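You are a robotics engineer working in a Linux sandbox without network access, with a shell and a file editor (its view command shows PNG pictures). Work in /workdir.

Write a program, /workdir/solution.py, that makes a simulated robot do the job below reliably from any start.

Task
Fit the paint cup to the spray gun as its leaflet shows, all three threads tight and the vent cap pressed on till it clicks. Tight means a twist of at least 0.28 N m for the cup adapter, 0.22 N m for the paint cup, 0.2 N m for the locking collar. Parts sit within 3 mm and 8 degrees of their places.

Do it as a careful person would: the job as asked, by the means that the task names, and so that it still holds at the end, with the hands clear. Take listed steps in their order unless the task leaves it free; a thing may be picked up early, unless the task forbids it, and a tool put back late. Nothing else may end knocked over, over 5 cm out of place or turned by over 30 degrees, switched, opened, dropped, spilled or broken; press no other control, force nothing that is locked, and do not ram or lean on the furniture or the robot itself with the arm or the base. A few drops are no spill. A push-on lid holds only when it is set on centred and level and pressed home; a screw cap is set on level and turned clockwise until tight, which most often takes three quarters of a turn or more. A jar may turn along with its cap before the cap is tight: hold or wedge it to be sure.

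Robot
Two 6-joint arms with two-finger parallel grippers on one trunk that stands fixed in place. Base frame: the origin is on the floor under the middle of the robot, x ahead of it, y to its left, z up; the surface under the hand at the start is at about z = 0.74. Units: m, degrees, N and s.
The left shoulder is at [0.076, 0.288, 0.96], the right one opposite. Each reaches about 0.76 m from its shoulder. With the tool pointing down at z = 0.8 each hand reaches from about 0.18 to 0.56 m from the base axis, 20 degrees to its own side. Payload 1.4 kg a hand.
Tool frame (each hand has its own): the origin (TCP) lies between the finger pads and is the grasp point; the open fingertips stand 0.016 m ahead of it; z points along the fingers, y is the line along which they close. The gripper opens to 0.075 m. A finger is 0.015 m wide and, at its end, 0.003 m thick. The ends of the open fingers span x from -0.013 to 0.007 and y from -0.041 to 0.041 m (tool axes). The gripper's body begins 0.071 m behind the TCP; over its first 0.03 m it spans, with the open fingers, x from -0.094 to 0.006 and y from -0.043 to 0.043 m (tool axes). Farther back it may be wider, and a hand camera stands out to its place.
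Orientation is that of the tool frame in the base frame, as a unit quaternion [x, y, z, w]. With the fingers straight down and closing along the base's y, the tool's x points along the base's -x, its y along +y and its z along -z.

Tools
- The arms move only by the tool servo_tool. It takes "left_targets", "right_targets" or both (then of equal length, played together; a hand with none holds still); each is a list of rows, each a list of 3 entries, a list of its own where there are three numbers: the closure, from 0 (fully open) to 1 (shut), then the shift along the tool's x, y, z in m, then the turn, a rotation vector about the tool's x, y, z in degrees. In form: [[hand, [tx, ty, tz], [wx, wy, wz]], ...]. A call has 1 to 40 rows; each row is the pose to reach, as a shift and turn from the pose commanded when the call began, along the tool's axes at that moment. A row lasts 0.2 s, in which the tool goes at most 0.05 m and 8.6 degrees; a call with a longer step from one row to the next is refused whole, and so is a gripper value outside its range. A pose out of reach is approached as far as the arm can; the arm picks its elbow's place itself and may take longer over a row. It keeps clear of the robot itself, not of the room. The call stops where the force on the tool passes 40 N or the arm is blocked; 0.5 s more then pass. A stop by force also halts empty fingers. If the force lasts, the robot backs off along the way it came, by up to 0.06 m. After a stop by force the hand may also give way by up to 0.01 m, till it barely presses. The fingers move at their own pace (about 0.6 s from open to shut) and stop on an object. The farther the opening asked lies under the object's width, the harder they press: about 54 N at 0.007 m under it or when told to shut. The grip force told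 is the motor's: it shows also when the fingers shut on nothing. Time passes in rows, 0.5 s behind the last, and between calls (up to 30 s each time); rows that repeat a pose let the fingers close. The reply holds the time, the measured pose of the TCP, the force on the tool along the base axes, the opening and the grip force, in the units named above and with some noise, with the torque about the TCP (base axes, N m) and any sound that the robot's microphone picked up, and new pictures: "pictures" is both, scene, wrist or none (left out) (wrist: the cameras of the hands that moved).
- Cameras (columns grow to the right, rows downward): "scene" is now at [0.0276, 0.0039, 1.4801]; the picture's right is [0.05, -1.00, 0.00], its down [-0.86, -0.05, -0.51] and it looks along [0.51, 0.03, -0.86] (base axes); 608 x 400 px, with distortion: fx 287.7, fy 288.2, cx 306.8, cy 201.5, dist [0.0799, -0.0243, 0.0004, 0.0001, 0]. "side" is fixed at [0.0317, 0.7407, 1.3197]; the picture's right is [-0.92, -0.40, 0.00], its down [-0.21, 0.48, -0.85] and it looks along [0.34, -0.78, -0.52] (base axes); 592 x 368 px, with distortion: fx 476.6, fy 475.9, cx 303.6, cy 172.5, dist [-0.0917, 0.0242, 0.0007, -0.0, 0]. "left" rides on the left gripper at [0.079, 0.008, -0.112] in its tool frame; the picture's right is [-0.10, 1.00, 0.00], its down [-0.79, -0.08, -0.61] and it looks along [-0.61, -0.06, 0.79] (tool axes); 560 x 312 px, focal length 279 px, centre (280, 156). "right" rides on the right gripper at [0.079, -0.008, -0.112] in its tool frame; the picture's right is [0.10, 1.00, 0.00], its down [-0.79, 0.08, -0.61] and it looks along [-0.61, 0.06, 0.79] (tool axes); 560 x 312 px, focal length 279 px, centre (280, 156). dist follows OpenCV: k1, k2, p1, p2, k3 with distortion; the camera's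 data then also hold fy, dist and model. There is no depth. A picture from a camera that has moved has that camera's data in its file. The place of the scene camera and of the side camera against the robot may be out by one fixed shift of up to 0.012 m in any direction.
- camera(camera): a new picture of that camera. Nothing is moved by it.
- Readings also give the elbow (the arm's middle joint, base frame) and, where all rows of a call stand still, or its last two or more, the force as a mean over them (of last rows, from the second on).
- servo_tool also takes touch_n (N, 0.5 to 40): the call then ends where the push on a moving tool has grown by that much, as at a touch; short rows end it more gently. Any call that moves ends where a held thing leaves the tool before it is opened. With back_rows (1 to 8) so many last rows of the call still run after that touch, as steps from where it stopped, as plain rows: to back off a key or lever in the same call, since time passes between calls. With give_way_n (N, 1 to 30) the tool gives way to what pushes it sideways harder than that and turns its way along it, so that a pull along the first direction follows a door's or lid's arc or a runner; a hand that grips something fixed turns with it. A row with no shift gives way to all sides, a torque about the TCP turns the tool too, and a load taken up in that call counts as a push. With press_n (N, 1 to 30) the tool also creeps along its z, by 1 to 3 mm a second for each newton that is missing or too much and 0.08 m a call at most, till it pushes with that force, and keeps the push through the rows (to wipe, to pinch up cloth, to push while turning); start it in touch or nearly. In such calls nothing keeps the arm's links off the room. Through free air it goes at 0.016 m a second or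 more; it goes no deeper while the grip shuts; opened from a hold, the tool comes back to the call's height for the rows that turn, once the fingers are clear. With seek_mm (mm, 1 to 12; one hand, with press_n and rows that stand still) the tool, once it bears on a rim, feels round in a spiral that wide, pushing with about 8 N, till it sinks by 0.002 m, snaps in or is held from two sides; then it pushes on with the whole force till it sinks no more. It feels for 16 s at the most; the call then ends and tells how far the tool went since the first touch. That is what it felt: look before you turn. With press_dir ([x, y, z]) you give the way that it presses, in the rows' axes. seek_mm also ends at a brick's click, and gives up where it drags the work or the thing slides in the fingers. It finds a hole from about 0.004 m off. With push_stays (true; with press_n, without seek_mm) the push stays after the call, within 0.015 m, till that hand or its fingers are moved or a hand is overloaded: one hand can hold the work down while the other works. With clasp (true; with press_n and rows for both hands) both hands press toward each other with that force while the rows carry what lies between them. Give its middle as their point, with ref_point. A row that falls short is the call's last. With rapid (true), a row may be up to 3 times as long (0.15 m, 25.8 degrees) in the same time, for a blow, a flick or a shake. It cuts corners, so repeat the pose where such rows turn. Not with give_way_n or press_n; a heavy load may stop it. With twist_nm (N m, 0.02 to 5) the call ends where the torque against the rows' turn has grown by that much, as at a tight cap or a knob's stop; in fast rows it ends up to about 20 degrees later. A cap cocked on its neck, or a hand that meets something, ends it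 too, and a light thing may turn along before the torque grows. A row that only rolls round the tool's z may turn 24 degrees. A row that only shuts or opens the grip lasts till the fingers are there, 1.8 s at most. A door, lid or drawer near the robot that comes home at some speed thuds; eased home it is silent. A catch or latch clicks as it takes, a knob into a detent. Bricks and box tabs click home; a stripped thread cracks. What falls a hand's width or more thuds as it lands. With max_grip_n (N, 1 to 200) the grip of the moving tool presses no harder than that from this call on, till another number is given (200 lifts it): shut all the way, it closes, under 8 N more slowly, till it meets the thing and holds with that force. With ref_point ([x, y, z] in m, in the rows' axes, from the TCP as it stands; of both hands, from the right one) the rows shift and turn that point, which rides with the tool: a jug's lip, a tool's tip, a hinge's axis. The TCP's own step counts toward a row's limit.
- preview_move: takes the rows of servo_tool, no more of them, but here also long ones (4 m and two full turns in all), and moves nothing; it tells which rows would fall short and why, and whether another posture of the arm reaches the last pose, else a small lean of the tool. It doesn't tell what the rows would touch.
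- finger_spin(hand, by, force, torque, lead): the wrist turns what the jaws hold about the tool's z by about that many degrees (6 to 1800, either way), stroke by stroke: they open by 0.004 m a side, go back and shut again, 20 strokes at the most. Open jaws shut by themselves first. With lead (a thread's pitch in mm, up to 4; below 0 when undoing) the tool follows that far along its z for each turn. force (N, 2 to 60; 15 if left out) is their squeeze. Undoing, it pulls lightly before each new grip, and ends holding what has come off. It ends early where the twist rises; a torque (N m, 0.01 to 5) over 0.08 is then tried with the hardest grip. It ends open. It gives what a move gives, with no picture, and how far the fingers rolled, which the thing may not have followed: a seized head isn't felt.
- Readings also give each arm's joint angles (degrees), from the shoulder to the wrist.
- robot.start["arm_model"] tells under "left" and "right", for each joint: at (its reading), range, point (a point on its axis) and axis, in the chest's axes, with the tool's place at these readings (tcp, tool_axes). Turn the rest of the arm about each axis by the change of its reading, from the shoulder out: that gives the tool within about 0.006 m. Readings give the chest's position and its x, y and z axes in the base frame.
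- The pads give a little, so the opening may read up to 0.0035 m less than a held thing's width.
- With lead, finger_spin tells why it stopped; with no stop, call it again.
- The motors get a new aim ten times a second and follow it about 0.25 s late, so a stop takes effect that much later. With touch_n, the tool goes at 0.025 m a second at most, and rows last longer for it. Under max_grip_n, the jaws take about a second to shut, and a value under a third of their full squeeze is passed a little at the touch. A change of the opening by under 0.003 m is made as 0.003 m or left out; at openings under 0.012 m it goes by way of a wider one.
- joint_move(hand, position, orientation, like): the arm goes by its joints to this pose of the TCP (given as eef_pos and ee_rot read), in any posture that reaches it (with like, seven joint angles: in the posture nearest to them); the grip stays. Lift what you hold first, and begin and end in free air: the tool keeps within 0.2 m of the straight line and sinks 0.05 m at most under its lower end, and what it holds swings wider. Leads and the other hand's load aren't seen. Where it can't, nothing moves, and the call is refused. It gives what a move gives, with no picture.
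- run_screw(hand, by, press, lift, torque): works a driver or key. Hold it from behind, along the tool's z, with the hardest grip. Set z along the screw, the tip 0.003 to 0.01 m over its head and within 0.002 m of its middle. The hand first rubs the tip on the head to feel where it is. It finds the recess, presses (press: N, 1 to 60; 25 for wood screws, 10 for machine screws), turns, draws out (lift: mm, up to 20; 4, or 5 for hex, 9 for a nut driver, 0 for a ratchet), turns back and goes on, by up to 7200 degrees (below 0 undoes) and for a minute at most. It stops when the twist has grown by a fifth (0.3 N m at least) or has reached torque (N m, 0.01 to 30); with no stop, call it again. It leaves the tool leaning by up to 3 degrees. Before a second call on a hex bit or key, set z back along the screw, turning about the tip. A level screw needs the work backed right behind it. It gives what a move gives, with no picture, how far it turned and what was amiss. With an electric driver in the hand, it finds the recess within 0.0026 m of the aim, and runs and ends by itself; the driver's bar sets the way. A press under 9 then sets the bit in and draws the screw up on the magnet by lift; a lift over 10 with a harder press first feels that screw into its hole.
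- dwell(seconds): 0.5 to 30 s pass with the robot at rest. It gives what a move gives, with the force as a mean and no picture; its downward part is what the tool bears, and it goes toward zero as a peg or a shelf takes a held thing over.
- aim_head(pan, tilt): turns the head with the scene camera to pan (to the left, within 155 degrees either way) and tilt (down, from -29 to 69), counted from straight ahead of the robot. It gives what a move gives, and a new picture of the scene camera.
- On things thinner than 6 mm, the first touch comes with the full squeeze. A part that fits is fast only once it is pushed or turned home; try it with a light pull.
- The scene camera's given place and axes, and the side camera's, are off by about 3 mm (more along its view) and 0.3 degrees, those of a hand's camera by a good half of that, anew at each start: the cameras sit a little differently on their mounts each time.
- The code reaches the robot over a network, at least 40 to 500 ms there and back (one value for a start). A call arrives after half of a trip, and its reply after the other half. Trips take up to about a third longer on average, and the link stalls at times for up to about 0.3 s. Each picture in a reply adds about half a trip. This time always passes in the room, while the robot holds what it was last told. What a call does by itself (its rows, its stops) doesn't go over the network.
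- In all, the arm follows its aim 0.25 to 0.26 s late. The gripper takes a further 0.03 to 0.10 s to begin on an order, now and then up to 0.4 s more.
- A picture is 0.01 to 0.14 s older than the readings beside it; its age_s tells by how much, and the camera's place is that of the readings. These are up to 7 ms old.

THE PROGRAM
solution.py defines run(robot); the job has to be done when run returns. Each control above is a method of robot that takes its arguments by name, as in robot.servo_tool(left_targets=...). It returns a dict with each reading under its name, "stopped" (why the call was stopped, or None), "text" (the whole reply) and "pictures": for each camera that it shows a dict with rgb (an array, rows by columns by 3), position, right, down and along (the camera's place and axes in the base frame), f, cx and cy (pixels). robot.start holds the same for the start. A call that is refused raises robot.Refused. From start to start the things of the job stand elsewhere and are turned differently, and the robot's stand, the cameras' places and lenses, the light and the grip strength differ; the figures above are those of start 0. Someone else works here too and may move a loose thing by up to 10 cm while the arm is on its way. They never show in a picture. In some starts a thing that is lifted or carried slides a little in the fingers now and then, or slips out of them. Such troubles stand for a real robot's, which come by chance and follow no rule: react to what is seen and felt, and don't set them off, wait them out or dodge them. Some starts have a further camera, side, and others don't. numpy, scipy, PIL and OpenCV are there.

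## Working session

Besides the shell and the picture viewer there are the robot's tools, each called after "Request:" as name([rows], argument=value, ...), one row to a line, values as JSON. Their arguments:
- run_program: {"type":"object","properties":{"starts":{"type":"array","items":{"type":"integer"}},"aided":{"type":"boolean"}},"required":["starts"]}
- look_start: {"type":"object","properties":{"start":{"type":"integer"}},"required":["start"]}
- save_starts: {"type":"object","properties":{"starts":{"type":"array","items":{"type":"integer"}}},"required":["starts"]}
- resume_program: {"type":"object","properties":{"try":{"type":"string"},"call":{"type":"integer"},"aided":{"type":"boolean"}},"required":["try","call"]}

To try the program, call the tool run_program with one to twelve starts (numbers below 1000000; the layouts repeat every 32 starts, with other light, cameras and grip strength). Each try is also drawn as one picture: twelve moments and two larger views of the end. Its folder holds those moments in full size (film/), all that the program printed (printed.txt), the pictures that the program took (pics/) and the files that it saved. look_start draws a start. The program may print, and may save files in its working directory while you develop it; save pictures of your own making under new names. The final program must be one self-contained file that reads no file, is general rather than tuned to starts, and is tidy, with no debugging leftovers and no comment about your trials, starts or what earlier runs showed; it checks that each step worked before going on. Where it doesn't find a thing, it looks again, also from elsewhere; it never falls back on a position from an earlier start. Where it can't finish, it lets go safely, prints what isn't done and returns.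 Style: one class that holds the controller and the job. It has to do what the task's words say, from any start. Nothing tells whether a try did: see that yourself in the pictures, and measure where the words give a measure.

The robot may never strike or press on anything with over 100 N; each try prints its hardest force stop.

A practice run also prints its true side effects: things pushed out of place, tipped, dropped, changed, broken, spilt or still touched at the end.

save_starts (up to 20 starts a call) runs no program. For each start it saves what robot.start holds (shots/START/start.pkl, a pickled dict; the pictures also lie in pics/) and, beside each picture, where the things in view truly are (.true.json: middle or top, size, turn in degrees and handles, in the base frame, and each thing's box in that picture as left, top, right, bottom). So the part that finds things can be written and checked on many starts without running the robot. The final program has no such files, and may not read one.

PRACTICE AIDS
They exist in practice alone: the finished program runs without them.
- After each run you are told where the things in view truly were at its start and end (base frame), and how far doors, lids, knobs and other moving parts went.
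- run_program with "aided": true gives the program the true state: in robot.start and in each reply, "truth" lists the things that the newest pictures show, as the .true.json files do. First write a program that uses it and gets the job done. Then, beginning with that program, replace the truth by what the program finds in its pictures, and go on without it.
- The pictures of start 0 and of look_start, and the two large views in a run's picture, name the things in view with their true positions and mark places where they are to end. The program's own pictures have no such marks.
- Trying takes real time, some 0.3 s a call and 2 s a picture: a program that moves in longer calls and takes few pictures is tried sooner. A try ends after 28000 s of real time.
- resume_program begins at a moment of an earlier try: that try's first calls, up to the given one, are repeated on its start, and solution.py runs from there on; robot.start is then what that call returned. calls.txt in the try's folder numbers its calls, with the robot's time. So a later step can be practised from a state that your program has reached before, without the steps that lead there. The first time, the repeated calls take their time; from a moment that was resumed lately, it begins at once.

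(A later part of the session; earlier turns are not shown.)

Request:
run_program(starts=[545,554,548,550], aided=true)

```text
start 545: the program ran to its end; ended at 674 s after 450 calls; force stops 0; side effects: none; picture: runs/033_start545/film.png
truly, at the start (base frame, m): sealing ring middle [0.263, 0.432, 0.753], turned 138.0 degrees; plug filter middle [0.359, 0.331, 0.761], turned 92.0 degrees; cup liner middle [0.263, 0.188, 0.771], turned -17.0 degrees; paint strainer middle [0.199, 0.045, 0.757], turned -104.0 degrees; cup lid middle [0.456, -0.005, 0.763], turned -117.0 degrees; cup adapter middle [0.452, 0.252, 0.762], turned -100.0 degrees; paint cup middle [0.42, 0.095, 0.78], turned 102.0 degrees; locking collar middle [0.224, -0.17, 0.767], turned 104.0 degrees; vent cap middle [0.225, -0.101, 0.756], turned 51.0 degrees; spray gun middle [0.347, 0.086, 0.817], turned -90.0 degrees; gun parts board middle [0.327, 0.103, 0.791], turned -90.0 degrees; spray gun leaflet middle [0.616, 0.115, 0.873], turned -92.0 degrees
truly, at the end (base frame, m): sealing ring middle [0.347, 0.103, 0.867], turned 138.0 degrees; plug filter middle [0.359, 0.331, 0.761], turned 93.0 degrees; cup liner middle [0.263, 0.188, 0.771], turned -17.0 degrees; paint strainer middle [0.199, 0.045, 0.757], turned -104.0 degrees; cup lid middle [0.456, -0.005, 0.763], turned -117.0 degrees; cup adapter middle [0.346, 0.103, 0.884], turned -89.0 degrees; paint cup middle [0.42, 0.095, 0.78], turned 102.0 degrees; locking collar middle [0.224, -0.17, 0.767], turned 104.0 degrees; vent cap middle [0.225, -0.101, 0.756], turned 51.0 degrees; spray gun middle [0.346, 0.086, 0.817], turned -90.0 degrees; gun parts board middle [0.327, 0.103, 0.791], turned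 -90.0 degrees; spray gun leaflet middle [0.616, 0.115, 0.873], turned -92.0 degrees

start 554: the program ran to its end; ended at 753 s after 567 calls; force stops 0; side effects: none; picture: runs/033_start554/film.png
truly, at the start (base frame, m): sealing ring middle [0.295, 0.092, 0.753], turned 1.0 degrees; plug filter middle [0.386, 0.326, 0.761], turned 6.0 degrees; cup liner middle [0.526, 0.265, 0.767], turned -9.0 degrees; paint strainer middle [0.311, -0.006, 0.757], turned 41.0 degrees; cup lid middle [0.287, -0.116, 0.763], turned 150.0 degrees; cup adapter middle [0.358, 0.403, 0.762], turned -179.0 degrees; paint cup middle [0.252, 0.364, 0.78], turned -156.0 degrees; locking collar middle [0.461, 0.105, 0.767], turned -165.0 degrees; vent cap middle [0.337, 0.135, 0.756], turned -47.0 degrees; spray gun middle [0.397, 0.086, 0.817], turned -90.0 degrees; gun parts board middle [0.377, 0.103, 0.791], turned -90.0 degrees
truly, at the end (base frame, m): sealing ring middle [0.396, 0.104, 0.867], turned 31.0 degrees; plug filter middle [0.386, 0.326, 0.761], turned 6.0 degrees; cup liner middle [0.526, 0.265, 0.767], turned -9.0 degrees; paint strainer middle [0.311, -0.006, 0.757], turned 41.0 degrees; cup lid middle [0.287, -0.116, 0.763], turned 150.0 degrees; cup adapter middle [0.397, 0.104, 0.884], turned 118.0 degrees; paint cup middle [0.252, 0.364, 0.78], turned -156.0 degrees; locking collar middle [0.461, 0.105, 0.767], turned -165.0 degrees; vent cap middle [0.337, 0.135, 0.756], turned -47.0 degrees; spray gun middle [0.397, 0.086, 0.817], turned -90.0 degrees; gun parts board middle [0.377, 0.103, 0.791], turned -90.0 degrees; spray gun leaflet middle [0.677, 0.126, 0.873], turned -89.0 degrees

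start 548: the program ran to its end; ended at 1219 s after 773 calls; force stops 0; side effects: none; picture: runs/033_start548/film.png
truly, at the start (base frame, m): sealing ring middle [0.463, 0.169, 0.753], turned -56.0 degrees; plug filter middle [0.289, 0.086, 0.761], turned 178.0 degrees; cup liner middle [0.337, 0.351, 0.771], turned 131.0 degrees; paint strainer middle [0.499, -0.193, 0.757], turned -7.0 degrees; cup lid middle [0.33, -0.093, 0.763], turned 57.0 degrees; cup adapter middle [0.395, 0.147, 0.762], turned 95.0 degrees; paint cup middle [0.251, 0.025, 0.78], turned -136.0 degrees; locking collar middle [0.496, -0.101, 0.767], turned -81.0 degrees; vent cap middle [0.46, -0.274, 0.756], turned 125.0 degrees; spray gun middle [0.397, 0.036, 0.817], turned -90.0 degrees; gun parts board middle [0.377, 0.053, 0.791], turned -90.0 degrees; spray gun leaflet middle [0.661, 0.047, 0.873], turned -91.0 degrees
truly, at the end (base frame, m): sealing ring middle [0.397, 0.053, 0.867], turned 1.0 degrees; plug filter middle [0.397, 0.054, 0.897], turned 101.0 degrees; cup liner middle [0.337, 0.351, 0.771], turned 131.0 degrees; paint strainer middle [0.499, -0.193, 0.757], turned -7.0 degrees; cup lid middle [0.33, -0.093, 0.763], turned 57.0 degrees; cup adapter middle [0.397, 0.053, 0.884], turned 126.0 degrees; paint cup middle [0.397, 0.053, 0.916], turned 21.0 degrees; locking collar middle [0.496, -0.101, 0.767], turned -81.0 degrees; vent cap middle [0.46, -0.274, 0.756], turned 125.0 degrees; spray gun middle [0.397, 0.036, 0.817], turned -90.0 degrees; gun parts board middle [0.377, 0.053, 0.791], turned -90.0 degrees; spray gun leaflet middle [0.661, 0.047, 0.873], turned -91.0 degrees

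start 550: the program ran to its end; ended at 1336 s after 797 calls; force stops 0; side effects: none; picture: runs/033_start550/film.png
truly, at the start (base frame, m): sealing ring middle [0.347, -0.101, 0.753], turned 87.0 degrees; plug filter middle [0.385, 0.361, 0.752], turned -25.0 degrees; cup liner middle [0.376, 0.162, 0.771], turned 106.0 degrees; paint strainer middle [0.24, 0.119, 0.755], turned -30.0 degrees; cup lid middle [0.277, -0.359, 0.759], turned -16.0 degrees; cup adapter middle [0.283, 0.209, 0.762], turned -64.0 degrees; paint cup middle [0.273, 0.338, 0.78], turned -145.0 degrees; locking collar middle [0.298, -0.031, 0.767], turned 78.0 degrees; vent cap middle [0.496, -0.219, 0.756], turned -108.0 degrees; spray gun middle [0.397, -0.014, 0.817], turned -90.0 degrees; gun parts board middle [0.377, 0.003, 0.791], turned -90.0 degrees
truly, at the end (base frame, m): sealing ring middle [0.397, 0.004, 0.867], turned 86.0 degrees; plug filter middle [0.397, 0.004, 0.897], turned 8.0 degrees; cup liner middle [0.376, 0.162, 0.771], turned 106.0 degrees; paint strainer middle [0.24, 0.12, 0.755], turned -30.0 degrees; cup lid middle [0.277, -0.359, 0.759], turned -16.0 degrees; cup adapter middle [0.397, 0.004, 0.884], turned -166.0 degrees; paint cup middle [0.397, 0.004, 0.916], turned 163.0 degrees; locking collar middle [0.298, -0.031, 0.767], turned 78.0 degrees; vent cap middle [0.496, -0.219, 0.756], turned -108.0 degrees; spray gun middle [0.397, -0.014, 0.817], turned -90.0 degrees; gun parts board middle [0.377, 0.003, 0.791], turned -90.0 degrees; spray gun leaflet middle [0.657, 0.014, 0.873], turned -95.0 degrees
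```

```bash
cd /workdir && ls && wc -l *.py | tail -40 && grep -h UNDO runs/033_start*/log.txt
```

```text
__pycache__
a1.py
a2.py
a3.py
a4.py
b.sh
ba.py
build.sh
c1.py
cal.py
d0.py
d1.py
d10.py
d11.py
d12.py
d13.py
d2.py
d3.py
d4.py
d5.py
d6.py
d7.py
d8.py
d9.py
det.py
dev.py
devj.py
dv.py
ed.py
ex1.py
ex10.py
ex11.py
ex2.py
ex3.py
ex4.py
ex5.py
ex6.py
ex7.py
ex8.py
ex9.py
fd.py
final.py
fitk.py
full.py
full2.py
full3.py
geo.py
head.txt
job.py
k1.py
kin.py
lg.sh
lib.py
m1.py
m2.py
m3.py
m4.py
m5.py
old
parts.py
pics
prof.py
pv.py
q1.py
q10.py
q11.py
q2.py
q3.py
q4.py
q5.py
q6.py
q7.py
q8.py
q9.py
r1.py
r2.py
r3.py
ring1.py
runs
shots
slf.py
sm.sh
solution.py
start0
t1.py
t10.py
t11.py
t12.py
t13.py
t14.py
t15.py
t16.py
t17.py
t2.py
t3.py
t4.py
t5.py
t6.py
t7.py
t8.py
t9.py
tcal.py
tmp
tools.py
unused.py
vis.py
    13 pv.py
    10 q1.py
    14 q10.py
    12 q11.py
    10 q2.py
    16 q3.py
     9 q4.py
    15 q5.py
    10 q6.py
    22 q7.py
    12 q8.py
    21 q9.py
    29 r1.py
    16 r2.py
    19 r3.py
     8 ring1.py
   113 slf.py
  2166 solution.py
    23 t1.py
    16 t10.py
    32 t11.py
    15 t12.py
     7 t13.py
    10 t14.py
    26 t15.py
    26 t16.py
    33 t17.py
    26 t2.py
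     8 t3.py
    18 t4.py
    16 t5.py
    18 t6.py
    21 t7.py
    10 t8.py
    17 t9.py
    22 tcal.py
    12 tools.py
    34 unused.py
   346 vis.py
  6064 total
[329 539] UNDO before cup adapter {'adapter': -117.0, 'cup': 102.0, 'collar': 104.0}
[444 666] UNDO cup adapter idle [0.02, -0.01, -0.04] 1:0.18:-116:-116 4:0.15:-115:-115 6:0.13:-115:-115 9:0.16:-115:-115 11:0.16:-115:-115 13:0.26:-114:-114 15:0.31:-114:-114 17:0.35:-113:-113 20:0.32:-112:-112 23:0.31:-111:-111 25:0.37:-111:-111 27:0.37:-110:-110 30:0.34:-109:-109 33:0.24:-109:-109 36:0.23:-108:-108 38:0.28:-107:-107 40:0.32:-107:-107 42:0.41:-106:-106 45:0.40:-104:-104 48:0.29:-102:-102 50:0.28:-99:-99 53:0.26:-96:-96 56:0.20:-93:-93 58:0.13:-91:-91 61:0.16:-88:-88
[450 674] UNDO after {'adapter': -89.0, 'cup': 102.0, 'collar': 104.0}
[654 1086] UNDO before paint cup {'adapter': 121.0, 'cup': -39.0, 'collar': -81.0}
[767 1212] UNDO paint cup idle [-0.01, -0.03, 0.03] 1:0.16:-38:122 3:0.31:-36:123 6:0.26:-34:123 8:0.28:-32:124 11:0.28:-29:125 13:0.28:-27:125 16:0.20:-24:126 18:0.22:-21:126 21:0.20:-19:126 24:0.14:-16:127 26:0.14:-14:127 28:0.08:-12:127 32:0.11:-8:127 34:0.08:-6:127 37:0.04:-3:127 39:0.05:0:127 42:0.05:2:127 44:0.04:4:127 47:0.02:7:127 49:0.05:9:127 52:0.03:12:127 54:0.03:14:127 57:0.04:17:127 59:0.05:19:127 62:0.06:22:127
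[773 1219] UNDO after {'adapter': 126.0, 'cup': 21.0, 'collar': -81.0}
[678 1191] UNDO before paint cup {'adapter': -171.0, 'cup': 102.0, 'collar': 78.0}
[791 1328] UNDO paint cup idle [0.02, 0.01, 0.01] 1:0.15:103:-170 3:0.28:105:-170 5:0.27:107:-169 8:0.28:109:-169 10:0.25:112:-168 13:0.26:115:-168 15:0.25:117:-167 18:0.22:120:-167 21:0.19:122:-166 23:0.19:125:-166 26:0.14:127:-166 29:0.11:130:-166 31:0.08:132:-166 34:0.03:135:-166 37:0.03:138:-166 39:0.03:140:-166 42:0.06:143:-166 44:0.05:145:-166 47:0.03:148:-166 49:0.04:150:-166 52:0.05:152:-166 54:0.02:155:-166 57:0.05:158:-166 59:0.06:160:-166 62:0.06:163:-166
[797 1336] UNDO after {'adapter': -166.0, 'cup': 163.0, 'collar': 78.0}
[447 637] UNDO before cup adapter {'adapter': 109.0, 'cup': -156.0, 'collar': -165.0}
[561 746] UNDO cup adapter idle [-0.01, -0.0, -0.03] 1:0.13:109:109 3:0.20:110:110 6:0.11:110:110 9:0.17:110:110 11:0.17:110:110 13:0.19:110:110 16:0.24:111:111 17:0.36:111:111 20:0.33:112:112 22:0.33:113:113 25:0.34:113:113 28:0.25:114:114 31:0.22:114:114 33:0.19:114:114 36:0.29:114:114 38:0.29:115:115 40:0.32:115:115 42:0.38:116:116 45:0.39:117:117 47:0.32:117:117 50:0.35:118:118 53:0.29:118:118 56:0.25:119:119 58:0.19:119:119 61:0.12:119:119
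[567 753] UNDO after {'adapter': 118.0, 'cup': -156.0, 'collar': -165.0}
```

```bash
cd /workdir; diff old/job_028.py job.py | head -300
```

```text
8a9
> REGRIP, HEMMED_IN = 4, 3
130,131c131,132
<     def obstacles(self, but=None):
<         return [thing for name, thing in self.loose.items() if name != but] + self.stack
---
>     def obstacles(self, but=()):
>         return [thing for name, thing in self.loose.items() if name not in np.atleast_1d(but)] + self.stack
549a551,575
>     def picking_cost(self, name, things):
>         return self.grip_costs(PARTS[name].grips, self.grounded(self.loose[name]), PICK_PLAY, things).min()
> 
>     def hindrance(self, name):
>         """The loose neighbour that had better be moved before a part is picked up, or None."""
>         if self.picking_cost(name, self.obstacles(but=name)) <= self.picking_cost(name, self.stack) + HEMMED_IN:
>             return None
>         gaps = {other: np.linalg.norm(middle(thing) - middle(self.loose[name])) for other, thing in self.loose.items()}
>         nearest = sorted(gaps, key=gaps.get)[1:4]
>         return min(nearest, key=lambda other: self.picking_cost(name, self.obstacles(but=(name, other))))
> 
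>     def detours(self, name, firmness, fitting):
>         """Places to set a part down, and the cost of getting it onto the gun by way of each, by hand and grip."""
>         kit, places, onward = PARTS[name], self.resting_places(name), fitting
>         if not places:
>             return [None], np.full((1, *fitting.shape), np.inf)
>         handling = np.array([self.grip_costs(kit.grips, place, PICK_PLAY, self.obstacles_at(name)).min(2)
>                              for place in places])
>         unsteady = np.array([place.axis[2] < 0.5 for place in places]) * (3 if kit.shape.high > kit.shape.radius else 6)
>         leaving = handling + REGRIP + unsteady[:, None, None]
>         for _ in range(3):
>             through = leaving + (handling + firmness + onward).min((1, 2))[:, None, None]
>             onward = np.minimum(fitting, through.min(0))
>         return places, through
> 
551c577
<         """How to pick a part up: to fit it if that can be done at once, else as the first of a few moves
---
>         """How to pick a part up: to fit it at once, or, where that is harder, as the first of a few moves
558c584
<         picking = np.minimum(wide, narrow + 2.5) + 3 * blind.reshape(eyes.shape[:2])
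---
>         picking = 2 * np.minimum(wide, narrow + 2.5) + 4 * blind.reshape(eyes.shape[:2])
560c586
<             picking[list(SIDE).index(failed.hand)] += 3 * np.exp(3 * (np.einsum("...ij,ij", frames, failed.axes) - 3))
---
>             picking[list(SIDE).index(failed.hand)] += 4 * np.exp(3 * (np.einsum("...ij,ij", frames, failed.axes) - 3))
565,578c591,597
<         total, goal = picking.min(2) + firmness + fitting, None
<         if not (onto_gun and np.isfinite(total).any()):
<             places = self.resting_places(name)
<             if not places:
<                 raise NoWay(f"there is no room to set the {name} down")
<             handling = np.array([self.grip_costs(grips, place, PICK_PLAY, self.obstacles_at(name)).min(2)
<                                  for place in places])
<             leaving = handling + np.array([4 if place.axis[2] > 0.5 else 7 for place in places])[:, None, None]
<             onward = fitting
<             for _ in range(3):
<                 through = leaving + (handling + firmness + onward).min((1, 2))[:, None, None]
<                 onward = np.minimum(fitting, through.min(0))
<             total = picking.min(2) + firmness + through.min(0)
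<             goal = places[through.reshape(len(places), -1)[:, total.argmin()].argmin()]
---
>         lifting = picking.min(2) + firmness
>         total, goal = lifting + (fitting if onto_gun else np.inf), None
>         if total.min() > lifting.min() + REGRIP + (firmness + fitting).min():
>             places, through = self.detours(name, firmness, fitting)
>             if (lifting + through).min() < total.min():
>                 total = lifting + through.min(0)
>                 goal = places[through.reshape(len(places), -1)[:, total.argmin()].argmin()]
760c779,780
<         for _ in range(5):
---
>         for attempt in range(7):
>             self.empty_hands()
764a785,789
>             neighbour = self.hindrance(name) if onto_gun and attempt < 2 else None
>             if neighbour:
>                 self.note("aside", neighbour)
>                 self.move_aside(neighbour)
>                 continue
780a806,812
>     def move_aside(self, name):
>         """Take a part to a roomy spot of the board."""
>         try:
>             self.fetch(name, onto_gun=False)
>         except Setback as setback:
>             self.recover(setback)
> 
784c816
<             now, later = (self.grip_costs(PARTS[name].grips, self.grounded(self.loose[name]), PICK_PLAY, things).min()
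---
>             now, later = (self.picking_cost(name, things)
787,792c819,820
<             if later > now + 3:
<                 try:
<                     self.empty_hands()
<                     self.fetch(name, onto_gun=False)
<                 except Setback as setback:
<                     self.recover(setback)
---
>             if later > now + HEMMED_IN:
>                 self.move_aside(name)
823c851
<         if len(watching) < (2 if self.held[hand].way.pitch[0] < 0 else 1):
---
>         if not watching:
830a859,860
>         if len(watching) < 2 and self.held[hand].way.pitch[0] < 0:
>             raise Setback(f"the {name} cannot be watched from two sides in this grip")
```

```bash
cd /workdir && sed -n 1,420p job.py
```

```text
from det import *

# ---------------------------------------------------------------- the job
CAMERA_PLACE = np.array([0.079, 0.0, -0.112])
PUSHING_TIP, HOOK = np.array([0.004, 0.0, 0.016]), np.array([-0.003, 0.0, 0.009])
SLIM, AMPLE, PATIENCE = 0.8, 1.6, 4200
CARRY_GRIP, SPIN_GRIP, FIRM_GRIP, FULL_GRIP = 25, 14, 35, 200
PICK_PLAY, RELEASE_PLAY, TIGHT_PLAY = 0.02, 0.012, 0.009
REGRIP, HEMMED_IN = 4, 3
STIFFNESS = np.array([80.0, 80, 80, 10, 10, 10])
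BEARINGS = np.arange(0, 360, 10.0)
TOO_FAR = "beyond the arm's reach"
SURVEY = [(0.30, 0.38, 0.90, -10, 0, 0), (0.40, 0.33, 0.92, -60, 15, 15), (0.40, 0.22, 0.96, 5, 25, -15),
          (0.40, 0.10, 0.97, -45, 25, -10), (0.33, 0.0, 0.97, 20, 20, 0), (0.24, 0.08, 0.95, -10, 0, 20),
          (0.24, 0.2, 0.89, -50, 5, -15), (0.29, 0.25, 0.87, 15, -5, 10)]
PLAINEST_FIRST = ["locking collar", "cup lid", "paint strainer", "sealing ring", "vent cap", "cup adapter",
                  "plug filter", "cup liner", "paint cup"]


def readings(reply, hand):
    """An arm's joint angles, TCP and tool axes as a reply tells them."""
    return (np.radians(reply[hand + "_joint angles"])[JOINTS], np.array(reply[hand + "_eef_pos"]),
            Rotation.from_quat(reply[hand + "_ee_rot"]).as_matrix())


def carried(thing, place, axes):
    """A body given in tool axes, in the base frame."""
    return body(thing.shape, place + axes @ thing.origin, axes @ thing.axis)


def in_tool(thing, place, axes):
    return body(thing.shape, (thing.origin - place) @ axes, thing.axis @ axes)


def poses_round(thing, bearing, pitch, level):
    """Tool poses that pinch a body at a level, from bearings round its axis."""
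    axes = np.column_stack([*across(thing.axis), thing.axis]) @ pointing(bearing, pitch)
    return pinch_place(thing, axes, level), axes


def pinch_place(thing, axes, level):
    return thing.origin + np.multiply.outer(level, thing.axis) - axes @ PINCH


def shortfall(value, enough):
    return np.maximum(1 - value / enough, 0)


class Setback(Exception):
    """A step went wrong and has to be taken up again."""


class NoWay(Setback):
    """No way was found to make a move."""


class SprayGunJob:
    """Drives both arms through the leaflet's steps, checking each one in the hand cameras."""

    def __init__(self, robot):
        self.robot, self.reply = robot, robot.start
        self.errors = {hand: np.zeros(len(ERROR_SPREAD)) for hand in SIDE}
        self.aim = {hand: self.read_pose(hand) for hand in SIDE}
        self.closure = dict.fromkeys(SIDE, 0.0)
        self.held = dict.fromkeys(SIDE)
        self.loose, self.stack, self.blocks = {}, [], []
        self.table, self.board, self.clicked = TABLE_HEIGHT, None, False
        self.last_grip, self.shunned = None, []
        self.random = np.random.default_rng(0)

    # ------------------------------------------------------------ readings and pictures

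    def ask(self, control, **arguments):
        try:
            return getattr(self.robot, control)(**arguments)
        except self.robot.Refused as refusal:
            raise NoWay(f"the robot refused a move ({refusal})") from None

    def call(self, control, **arguments):
        self.reply = self.ask(control, **arguments)
        self.clicked |= bool(re.search("heard:.*(snap|click)", self.reply["text"]))
        return self.reply

    def read_pose(self, hand):
        return readings(self.reply, hand)[1:]

    def width(self, hand):
        return self.reply[hand + "_grip_width"]

    def pose(self, hand, reply=None):
        q, place, axes = readings(reply or self.reply, hand)
        return corrected(SIDE[hand], q, self.errors[hand], place, axes)

    def joints(self, hand):
        return self.solve(hand, *self.pose(hand))

    def in_hand(self, hand):
        return carried(self.held[hand].thing, *self.pose(hand))

    def look(self, hand):
        """A picture from a hand's camera, taken again where the arm had not yet come to rest."""
        for _ in range(4):
            before = self.read_pose(hand)[0]
            reply = self.call("servo_tool", pictures="wrist", **self.rows(hand, [self.aim[hand]]))
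            if np.linalg.norm(self.read_pose(hand)[0] - before) < 0.0025:
                break
        return self.view(hand, reply)

    def view(self, hand, reply):
        picture = reply["pictures"][hand]
        axes = Rotation.from_matrix(np.c_[picture["right"], picture["down"], picture["along"]]).as_matrix()
        view = Record(camera=hand, q=readings(reply, hand)[0], read_eye=np.array(picture["position"]), read_axes=axes,
                      focal=picture["f"], centre=np.array([picture["cx"], picture["cy"]]) - 0.5, slack=0.0007,
                      rgb=picture["rgb"], image=cv2.GaussianBlur(picture["rgb"].astype(np.float32), (0, 0), 0.6),
                      hands=[(*self.pose(one, reply), reply[one + "_grip_width"]) for one in SIDE],
                      blocks=self.blocks, maps={})
        place_camera(view, self.errors[hand])
        return view

    # ------------------------------------------------------------ where the arms can be

    def solve(self, hand, place, axes):
        return inverse(SIDE[hand], place - arm_shift(SIDE[hand], self.errors[hand]), axes)

    def slack(self, hand, q):
        """How far (degrees) the joints are from their ends, from a stretched elbow and from a wrist's flip."""
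        read = q - self.errors[hand][:6]
        ends = np.degrees(np.minimum(read - JOINT_LOW, JOINT_HIGH - read)) - [0, 0, 0, 1.5, 20, 0]
        return np.minimum(ends.min(-1), np.degrees(q[..., 2]) - 24)

    def obstacles(self, but=()):
        return [thing for name, thing in self.loose.items() if name not in np.atleast_1d(but)] + self.stack

    def room_distance(self, points, things):
        """Distance of points from the table, the fixed things and these bodies."""
        shape, points = points.shape[:-1], points.reshape(-1, 3)
        nearest = points[:, 2] - self.table
        for block in self.blocks:
            nearest = np.minimum(nearest, box_distance(block, points))
        for thing in things:
            offset = points - middle(thing)
            near = np.einsum("ni,ni->n", offset, offset) < (thing.shape.reach + 0.08) ** 2
            nearest[near] = np.minimum(nearest[near], distance(thing, points[near]))
        return nearest.reshape(shape)

    def balls(self, hand, q, width):
        return arm_balls(SIDE[hand], q, width) + arm_shift(SIDE[hand], self.errors[hand])

    def body_clearance(self, hand, q, width, other=True):
        """Room left between an arm and the robot's trunk, its own upper arm and the other arm."""
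        balls, joints = arm_balls(SIDE[hand], q - self.errors[hand][:6], width), forward(SIDE[hand], q)[2]
        trunk = np.linalg.norm(np.maximum(balls[..., ::2] - [0.166, 0.89], 0), axis=-1)
        shoulder, elbow = joints[..., None, 1, :], joints[..., None, 2, :]
        own = np.minimum(segment_distance(arm_base(SIDE[hand]) - 0.1 * UP, arm_base(SIDE[hand]), balls) - 0.065,
                         segment_distance(shoulder, elbow, balls) - 0.05)
        own[..., len(HAND_BALLS):] = 1
        nearest = (np.minimum(trunk, own) - BALL_RADII).min(-1)
        if other:
            far = arm_balls(SIDE[OTHER[hand]], readings(self.reply, OTHER[hand])[0], self.width(OTHER[hand]))
            some = np.r_[0:len(HAND_BALLS) - 8:4, len(HAND_BALLS) - 8:len(BALL_RADII)]
            radii = BALL_RADII[some] + 0.025 * (some < some[-1])
            gaps = np.linalg.norm(balls[..., some, None, :] - far[some], axis=-1) - radii
            nearest = np.minimum(nearest, (gaps.min(-1) - radii).min(-1))
        return nearest

    def clearance(self, hand, q, width):
        """Room left round an arm, and round what it carries, at these joint angles (any batch)."""
        nearest = (self.room_distance(self.balls(hand, q, width), self.obstacles()) - BALL_RADII).min(-1)
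        if self.held[hand]:
            place, axes = forward(SIDE[hand], q)[:2]
            place = place + arm_shift(SIDE[hand], self.errors[hand])
            points = place[..., None, :] + rim_points(self.held[hand].thing) @ np.swapaxes(axes, -1, -2)
            nearest = np.minimum(nearest, self.room_distance(points, self.obstacles()).min(-1))
        return np.minimum(nearest, self.body_clearance(hand, q, width) + 0.01)

    # ------------------------------------------------------------ moving

    def to_read(self, hand, q):
        """The pose that the readings show when the joints truly stand at q."""
        read = q - joint_errors(SIDE[hand], q, self.errors[hand])
        return forward(SIDE[hand], q - joint_errors(SIDE[hand], read, self.errors[hand]))[:2]

    def rows(self, hand, poses):
        (place, axes), turn, rows = self.aim[hand], np.zeros(3), []
        for p, a in poses:
            short = log(axes.T @ a)
            turn = min(short, short - 2 * np.pi * unit(short), key=lambda way: np.linalg.norm(way - turn))
            rows.append([self.closure[hand], ((p - place) @ axes).tolist(), np.degrees(turn).tolist()])
        return {hand + "_targets": rows}

    def play(self, hand, poses, **options):
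        """Send poses, as the readings tell them, as rows; returns why the call stopped, or None."""
        for start in range(0, len(poses), 40):
            batch = poses[start:start + 40]
            reply = self.call("servo_tool", **self.rows(hand, batch), **options)
            stopped = reply["stopped"] or ("out of reach" if "short by" in reply["text"] else None)
            self.aim[hand] = self.read_pose(hand) if stopped else batch[-1]
            if f"({OTHER[hand]} hand)" in (stopped or ""):
                self.aim[OTHER[hand]] = self.read_pose(OTHER[hand])
            self.check_holds()
            if stopped:
                if self.held[hand] and not self.held[OTHER[hand]] and "other arm" in reply["text"]:
                    self.park(OTHER[hand])
                return stopped
        return None

    def check_holds(self):
        for hand, held in self.held.items():
            if held and self.width(hand) < 2 * held.radius - 0.006:
                self.loose[held.name] = posed(held.thing.shape, self.pose(hand)[0], UP, self.board)
                self.held[hand] = None
                raise Setback(f"the {held.name} slipped out of the fingers")

    def slide(self, hand, shift, turn=np.zeros(3), pivot=None, step=0.02, rest=0, **options):
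        """Move the tool from its present aim by a shift and a turn about a pivot, in the true base frame,
        as far as the arm reaches; returns why it stopped short, or None."""
        place, axes = self.pose(hand)
        pivot = place if pivot is None else pivot
        sweep = np.linalg.norm(shift) + np.linalg.norm(np.cross(turn, place - pivot))
        count = int(max(1, np.ceil(sweep / step), np.ceil(np.degrees(np.linalg.norm(turn)) / 8)))
        turns = rot(np.outer(np.arange(count + 1) / count, turn))
        places = pivot + np.outer(np.arange(count + 1) / count, shift) + turns @ (place - pivot)
        path = self.solve(hand, places, turns @ axes)
        slack = np.minimum.accumulate(self.slack(hand, path))
        (p0, a0), *reads = [self.to_read(hand, q) for q in path[slack > min(-5, slack[0] - 1)]]
        aim_place, aim_axes = self.aim[hand]
        poses = [(aim_place + p - p0, a @ a0.T @ aim_axes) for p, a in reads]
        return self.play(hand, poses + poses[-1:] * rest, **options) or (TOO_FAR if len(poses) < count else None)

    def slide_to(self, hand, place, axes, **options):
        here, now = self.pose(hand)
        return self.slide(hand, place - here, log(axes @ now.T), **options)

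    def settle(self, hand, place, axes, within=0.001):
        """Correct the aim until the tool is at a pose; where it bears on something instead, ease off again."""
        lead, twist = self.aim[hand][0] - self.read_pose(hand)[0], self.aim[hand][1] @ self.read_pose(hand)[1].T
        for tries, leeway in enumerate((0, 0, 0.0005, 0.0015, 0.002, 0.0025, 0.003)):
            here, now = self.pose(hand)
            eased = self.read_pose(hand)[0] + lead, twist @ self.read_pose(hand)[1]
            back = eased[0] - self.aim[hand][0]
            if np.linalg.norm(back) > 0.008 and self.reply[hand + "_ft_force"] @ unit(back) > 3.5:
                self.play(hand, self.lead_in(hand, eased) + [eased])
                return
            shift, turn = np.linalg.norm([place - here, log(axes @ now.T)], axis=1)
            if shift < within + leeway and turn < 0.02 + 10 * leeway:
                return
            self.slide_to(hand, place, axes, rest=1 + tries)

    def approach(self, hand, place, axes):
        """Cover the last stretch to a pose, slowly at the end."""
        self.slide_to(hand, place + 0.15 * (self.pose(hand)[0] - place), axes, step=0.012, rest=1)
        self.settle(hand, place, axes)
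        if np.linalg.norm(self.pose(hand)[0] - place) > 0.005:
            raise Setback(f"the {hand} hand did not get to its place")

    def route(self, hand, goal, width):
        """The shortest smooth joint path found that keeps clear of everything, or None."""
        start, t = inverse(SIDE[hand], *self.aim[hand]), np.sin(np.linspace(0, np.pi / 2, 61)[:, None]) ** 2
        start = start + joint_errors(SIDE[hand], start, self.errors[hand]) if start[2] else self.joints(hand)
        ends = self.clearance(hand, np.array([start, goal]), width)
        line, lift = start + t * (goal - start), np.radians([0, -25, 0, 0, 0, 0])
        for spread in (0, 0.3, 0.6, 1.0, 1.0, 1.5, 1.5, 2.0, 2.0):
            bends = spread * (lift * self.random.random((40 if spread else 1, 2, 1, 1)) + self.random.normal(
                0, np.radians([20, 15, 25, 20, 12, 12]), (40 if spread else 1, 2, 1, 6)))
            paths = line + 3 * t * (1 - t) * ((1 - t) * bends[:, 0] + t * bends[:, 1])
            paths = paths[self.slack(hand, paths).min(1) > min(2, self.slack(hand, line[[0, -1]]).min() - 0.1)]
            lengths = np.linalg.norm(np.diff(paths, axis=1) * [3, 3, 2, 1, 1, 0.7], axis=2).sum(1)
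            for path in paths[np.argsort(lengths)]:
                gone = np.r_[0, ([1, 0.04] @ tool_steps(SIDE[hand], path)).cumsum()]
                needed = np.minimum(ends[0] + 0.15 * gone, ends[1] + 0.15 * (gone[-1] - gone)).clip(max=0.022) - 0.002
                if all((self.clearance(hand, path[::every], width) > needed[::every]).all() for every in (4, 1)):
                    return path
        return None

    def travel(self, hand, place, axes):
        """Go to a pose through free air."""
        width = self.width(hand) if self.held[hand] else OPEN * (1 - self.closure[hand])
        for _ in range(3):
            path = self.route(hand, self.solve(hand, place, axes), width)
            if path is None:
                break
            poses = self.paced(hand, path, self.clearance(hand, path[1:], width))
            preview = self.ask("preview_move", **self.rows(hand, poses[::-1][::len(poses) // 40 + 1][::-1]))
            short = re.search(r"short: row ([\d ]+)", preview["text"])
            if short and int(short[1].split()[-1]) > 2:
                continue
            if re.search("force|outside", self.play(hand, poses) or ""):
                raise Setback(f"the {hand} arm met something on its way")
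            if np.linalg.norm(self.pose(hand)[0] - place) > 0.008:
                self.call("dwell", seconds=2)
            here, now = self.pose(hand)
            if np.linalg.norm(here - place) < 0.014 and np.linalg.norm(log(axes @ now.T)) < 0.1:
                return
            self.aim[hand] = self.read_pose(hand)
        raise NoWay(f"the {hand} arm found no clear way")

    def paced(self, hand, path, room):
        """A joint path as poses a row apart, with a soft start and end, and slower where there is little room."""
        shifts, turns = tool_steps(SIDE[hand], path)
        rows = np.maximum.reduce([shifts / np.clip(room, 0.015, 0.04), turns / 0.125,
                                  np.abs(np.diff(path[:, :3], axis=0)).max(1) / 0.09])
        done = np.r_[0, rows.cumsum()]
        steps = np.arange(1, int(done[-1]) + 5)
        marks = np.minimum(1, np.minimum(steps / 3, steps[::-1] / 5)).cumsum()
        poses = [self.to_read(hand, np.array([np.interp(mark, done, joint) for joint in path.T]))
                 for mark in marks * done[-1] / marks[-1]]
        return self.lead_in(hand, poses[0]) + poses

    def lead_in(self, hand, pose):
        """Rows from the present aim toward a pose, where that is more than one row away."""
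        place, axes = self.aim[hand]
        shift, turn = pose[0] - place, log(pose[1] @ axes.T)
        count = int(max(np.linalg.norm(shift) / 0.04, np.linalg.norm(turn) / 0.125)) + 1
        return [(place + shift * i / count, rot(turn * i / count) @ axes) for i in range(1, count)]

    def lean_on(self, hand, place, axes, forces, point):
        """Stay at a true tool pose while pushing with one force after another at a point given in tool axes."""
        q = self.solve(hand, place, axes)
        tcp, _, joints, hinges = forward(SIDE[hand], q)
        levers = np.cross(hinges, tcp + axes @ point - joints)
        poses = [self.to_read(hand, q + levers @ force / STIFFNESS) for force in forces]
        return self.play(hand, self.lead_in(hand, poses[0]) + poses)

    def relax(self, hand):
        """Stop pushing, by aiming at where the tool is."""
        self.play(hand, self.lead_in(hand, self.read_pose(hand)) + [self.read_pose(hand)])

    def set_opening(self, hand, width, force=None):
        self.closure[hand] = float(np.clip(1 - width / OPEN, 0, 1))
        self.play(hand, [self.aim[hand]], **({"max_grip_n": force} if force else {}))

    def let_go(self, hand, radius):
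        """Open the fingers just clear of a part, which then counts as loose where it is."""
        self.relax(hand)
        if self.held[hand]:
            self.loose[self.held[hand].name], self.held[hand] = self.in_hand(hand), None
        self.set_opening(hand, 2 * radius + RELEASE_PLAY)

    def way_out(self, hand, place, axes, width):
        """The shift, upward or back along the fingers, that takes a hand most safely from a pose to free air."""
        inward, lengths = unit((arm_base(SIDE[hand]) - place) * [1, 1, 0]), 0.0075 * np.arange(1, 11)[:, None]
        shifts = lengths[..., None] * unit(np.array([UP, UP - axes[:, 2], -axes[:, 2], UP + 0.4 * inward]))
        q = self.solve(hand, place + shifts, np.broadcast_to(axes, (10, 4, 3, 3)))
        room = self.clearance(hand, q, width)
        merit = (np.minimum.accumulate(room).clip(max=0.004) + 0.1 * room.clip(max=0.018) - [0, 1e-5, 2e-5, 3e-4]
                 - 0.005 * np.abs(lengths - 0.03) - (np.minimum.accumulate(self.slack(hand, q)) < 1))
        return shifts.reshape(-1, 3)[merit.argmax()]

    def withdraw(self, hand):
        return self.slide(hand, self.way_out(hand, *self.pose(hand), self.width(hand)), step=0.012)

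    def park(self, hand):
        place = np.array([0.29, 0.33 * SIDE[hand], 0.98])
        if np.linalg.norm(self.pose(hand)[0] - place) > 0.025:
            self.closure[hand] = self.closure[hand] if self.held[hand] else SLIM
            self.travel(hand, place, pointing(0, 10))

    # ------------------------------------------------------------ looking

    def face(self, hand, target, span, elevation, earlier):
        """Turn a camera on a point from about this far and this high (degrees), across the earlier views."""
        yaw, tilt, away, sideways, ahead = combinations(np.arange(-120, 121, 12), np.arange(0, 81, 10),
                                                        span * np.array([1, 1.25, 1.6]), [-0.4, 0, 0.4], [0.35, 0.5])
        axes = pointing(yaw, tilt)
        rays = np.einsum("nij,nj->ni", axes, unit(np.c_[-ahead, sideways, np.ones(len(yaw))]))
        places = target - away[:, None] * rays - axes @ CAMERA_PLACE
        q = self.solve(hand, places, axes)
        cost = (np.abs(np.degrees(np.arcsin(-rays[:, 2])) - elevation) / 20 + 2 * away / span + np.abs(sideways)
                + 0.25 * np.linalg.norm(q - self.joints(hand), axis=1) - ahead + 4 * shortfall(q[:, 2], 0.95))
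        usable = (self.slack(hand, q) > 6) & (places[:, 2] > self.table + 0.09)
        for view in earlier:
            cost += 3 * (unit(rays * [1, 1, 0]) @ unit((target - view.eye) * [1, 1, 0])) ** 2
            usable &= rays @ unit(target - view.eye) < np.cos(np.radians(22))
        order = np.argsort(cost)[usable[np.argsort(cost)]]
        far = self.balls(OTHER[hand], self.joints(OTHER[hand]), self.width(OTHER[hand]))
        between = [thing for thing in self.obstacles() if np.linalg.norm((middle(thing) - target)[:2]) > 0.02]
        self.closure[hand] = 0.0
        for start in range(0, len(order), 40):
            batch = order[start:start + 40]
            sight = target - np.linspace(0.04, away[batch], 16, axis=1)[..., None] * rays[batch, None]
            behind = np.linalg.norm(sight[:, 1:, None] - far, axis=-1) - BALL_RADII
            good = ((self.clearance(hand, q[batch], OPEN) > 0.02) & (behind.min((1, 2)) > 0.012)
                    & (self.room_distance(sight, between).min(1) > 0.008))
            for i in batch[good][:3]:
                with suppress(NoWay):
                    return self.travel(hand, places[i], axes[i])
        raise NoWay(f"the {hand} hand found nowhere to look from")

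    def look_round(self, hands, target, span, elevation, count=2):
        """Up to so many views of a point from different sides; a second hand takes those that the first cannot."""
        views = []
        for hand in hands:
            with suppress(NoWay):
                if len(views) < count and not self.held[OTHER[hand]]:
                    self.park(OTHER[hand])
                while len(views) < count:
                    self.face(hand, target, span, elevation, views)
                    views.append(self.look(hand))
        return views

    def look_down_on(self, target, span, count=2):
        return self.look_round(sorted(SIDE, key=lambda hand: -SIDE[hand] * target[1]), target, span, 48, count)

    def survey(self):
        """Look at the table from all round, work out what the readings are out by, and find the gun."""
        shots = []
        for hand in SIDE:
            self.park(hand)
        for shift in ((0, 0, 0), (0.03, -0.02, 0.04), (-0.03, 0.02, 0.07)):
            for hand, side in SIDE.items():
                for x, y, z, yaw, tilt, roll in SURVEY:
                    with suppress(NoWay):
                        self.travel(hand, np.add([x, y * side, z], shift), pointing(yaw * side, tilt, roll * side))
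                        shots.append((self.look(hand), self.reply))
                self.park(hand)
            self.errors, points = calibrate([view for view, _ in shots])
            views = [self.view(view.camera, reply) for view, reply in shots]
            inlet, support = find_inlet(views)
            self.note("inlet", inlet, support, len(points))
            if len(points) > 150 and support > 0.25:
```

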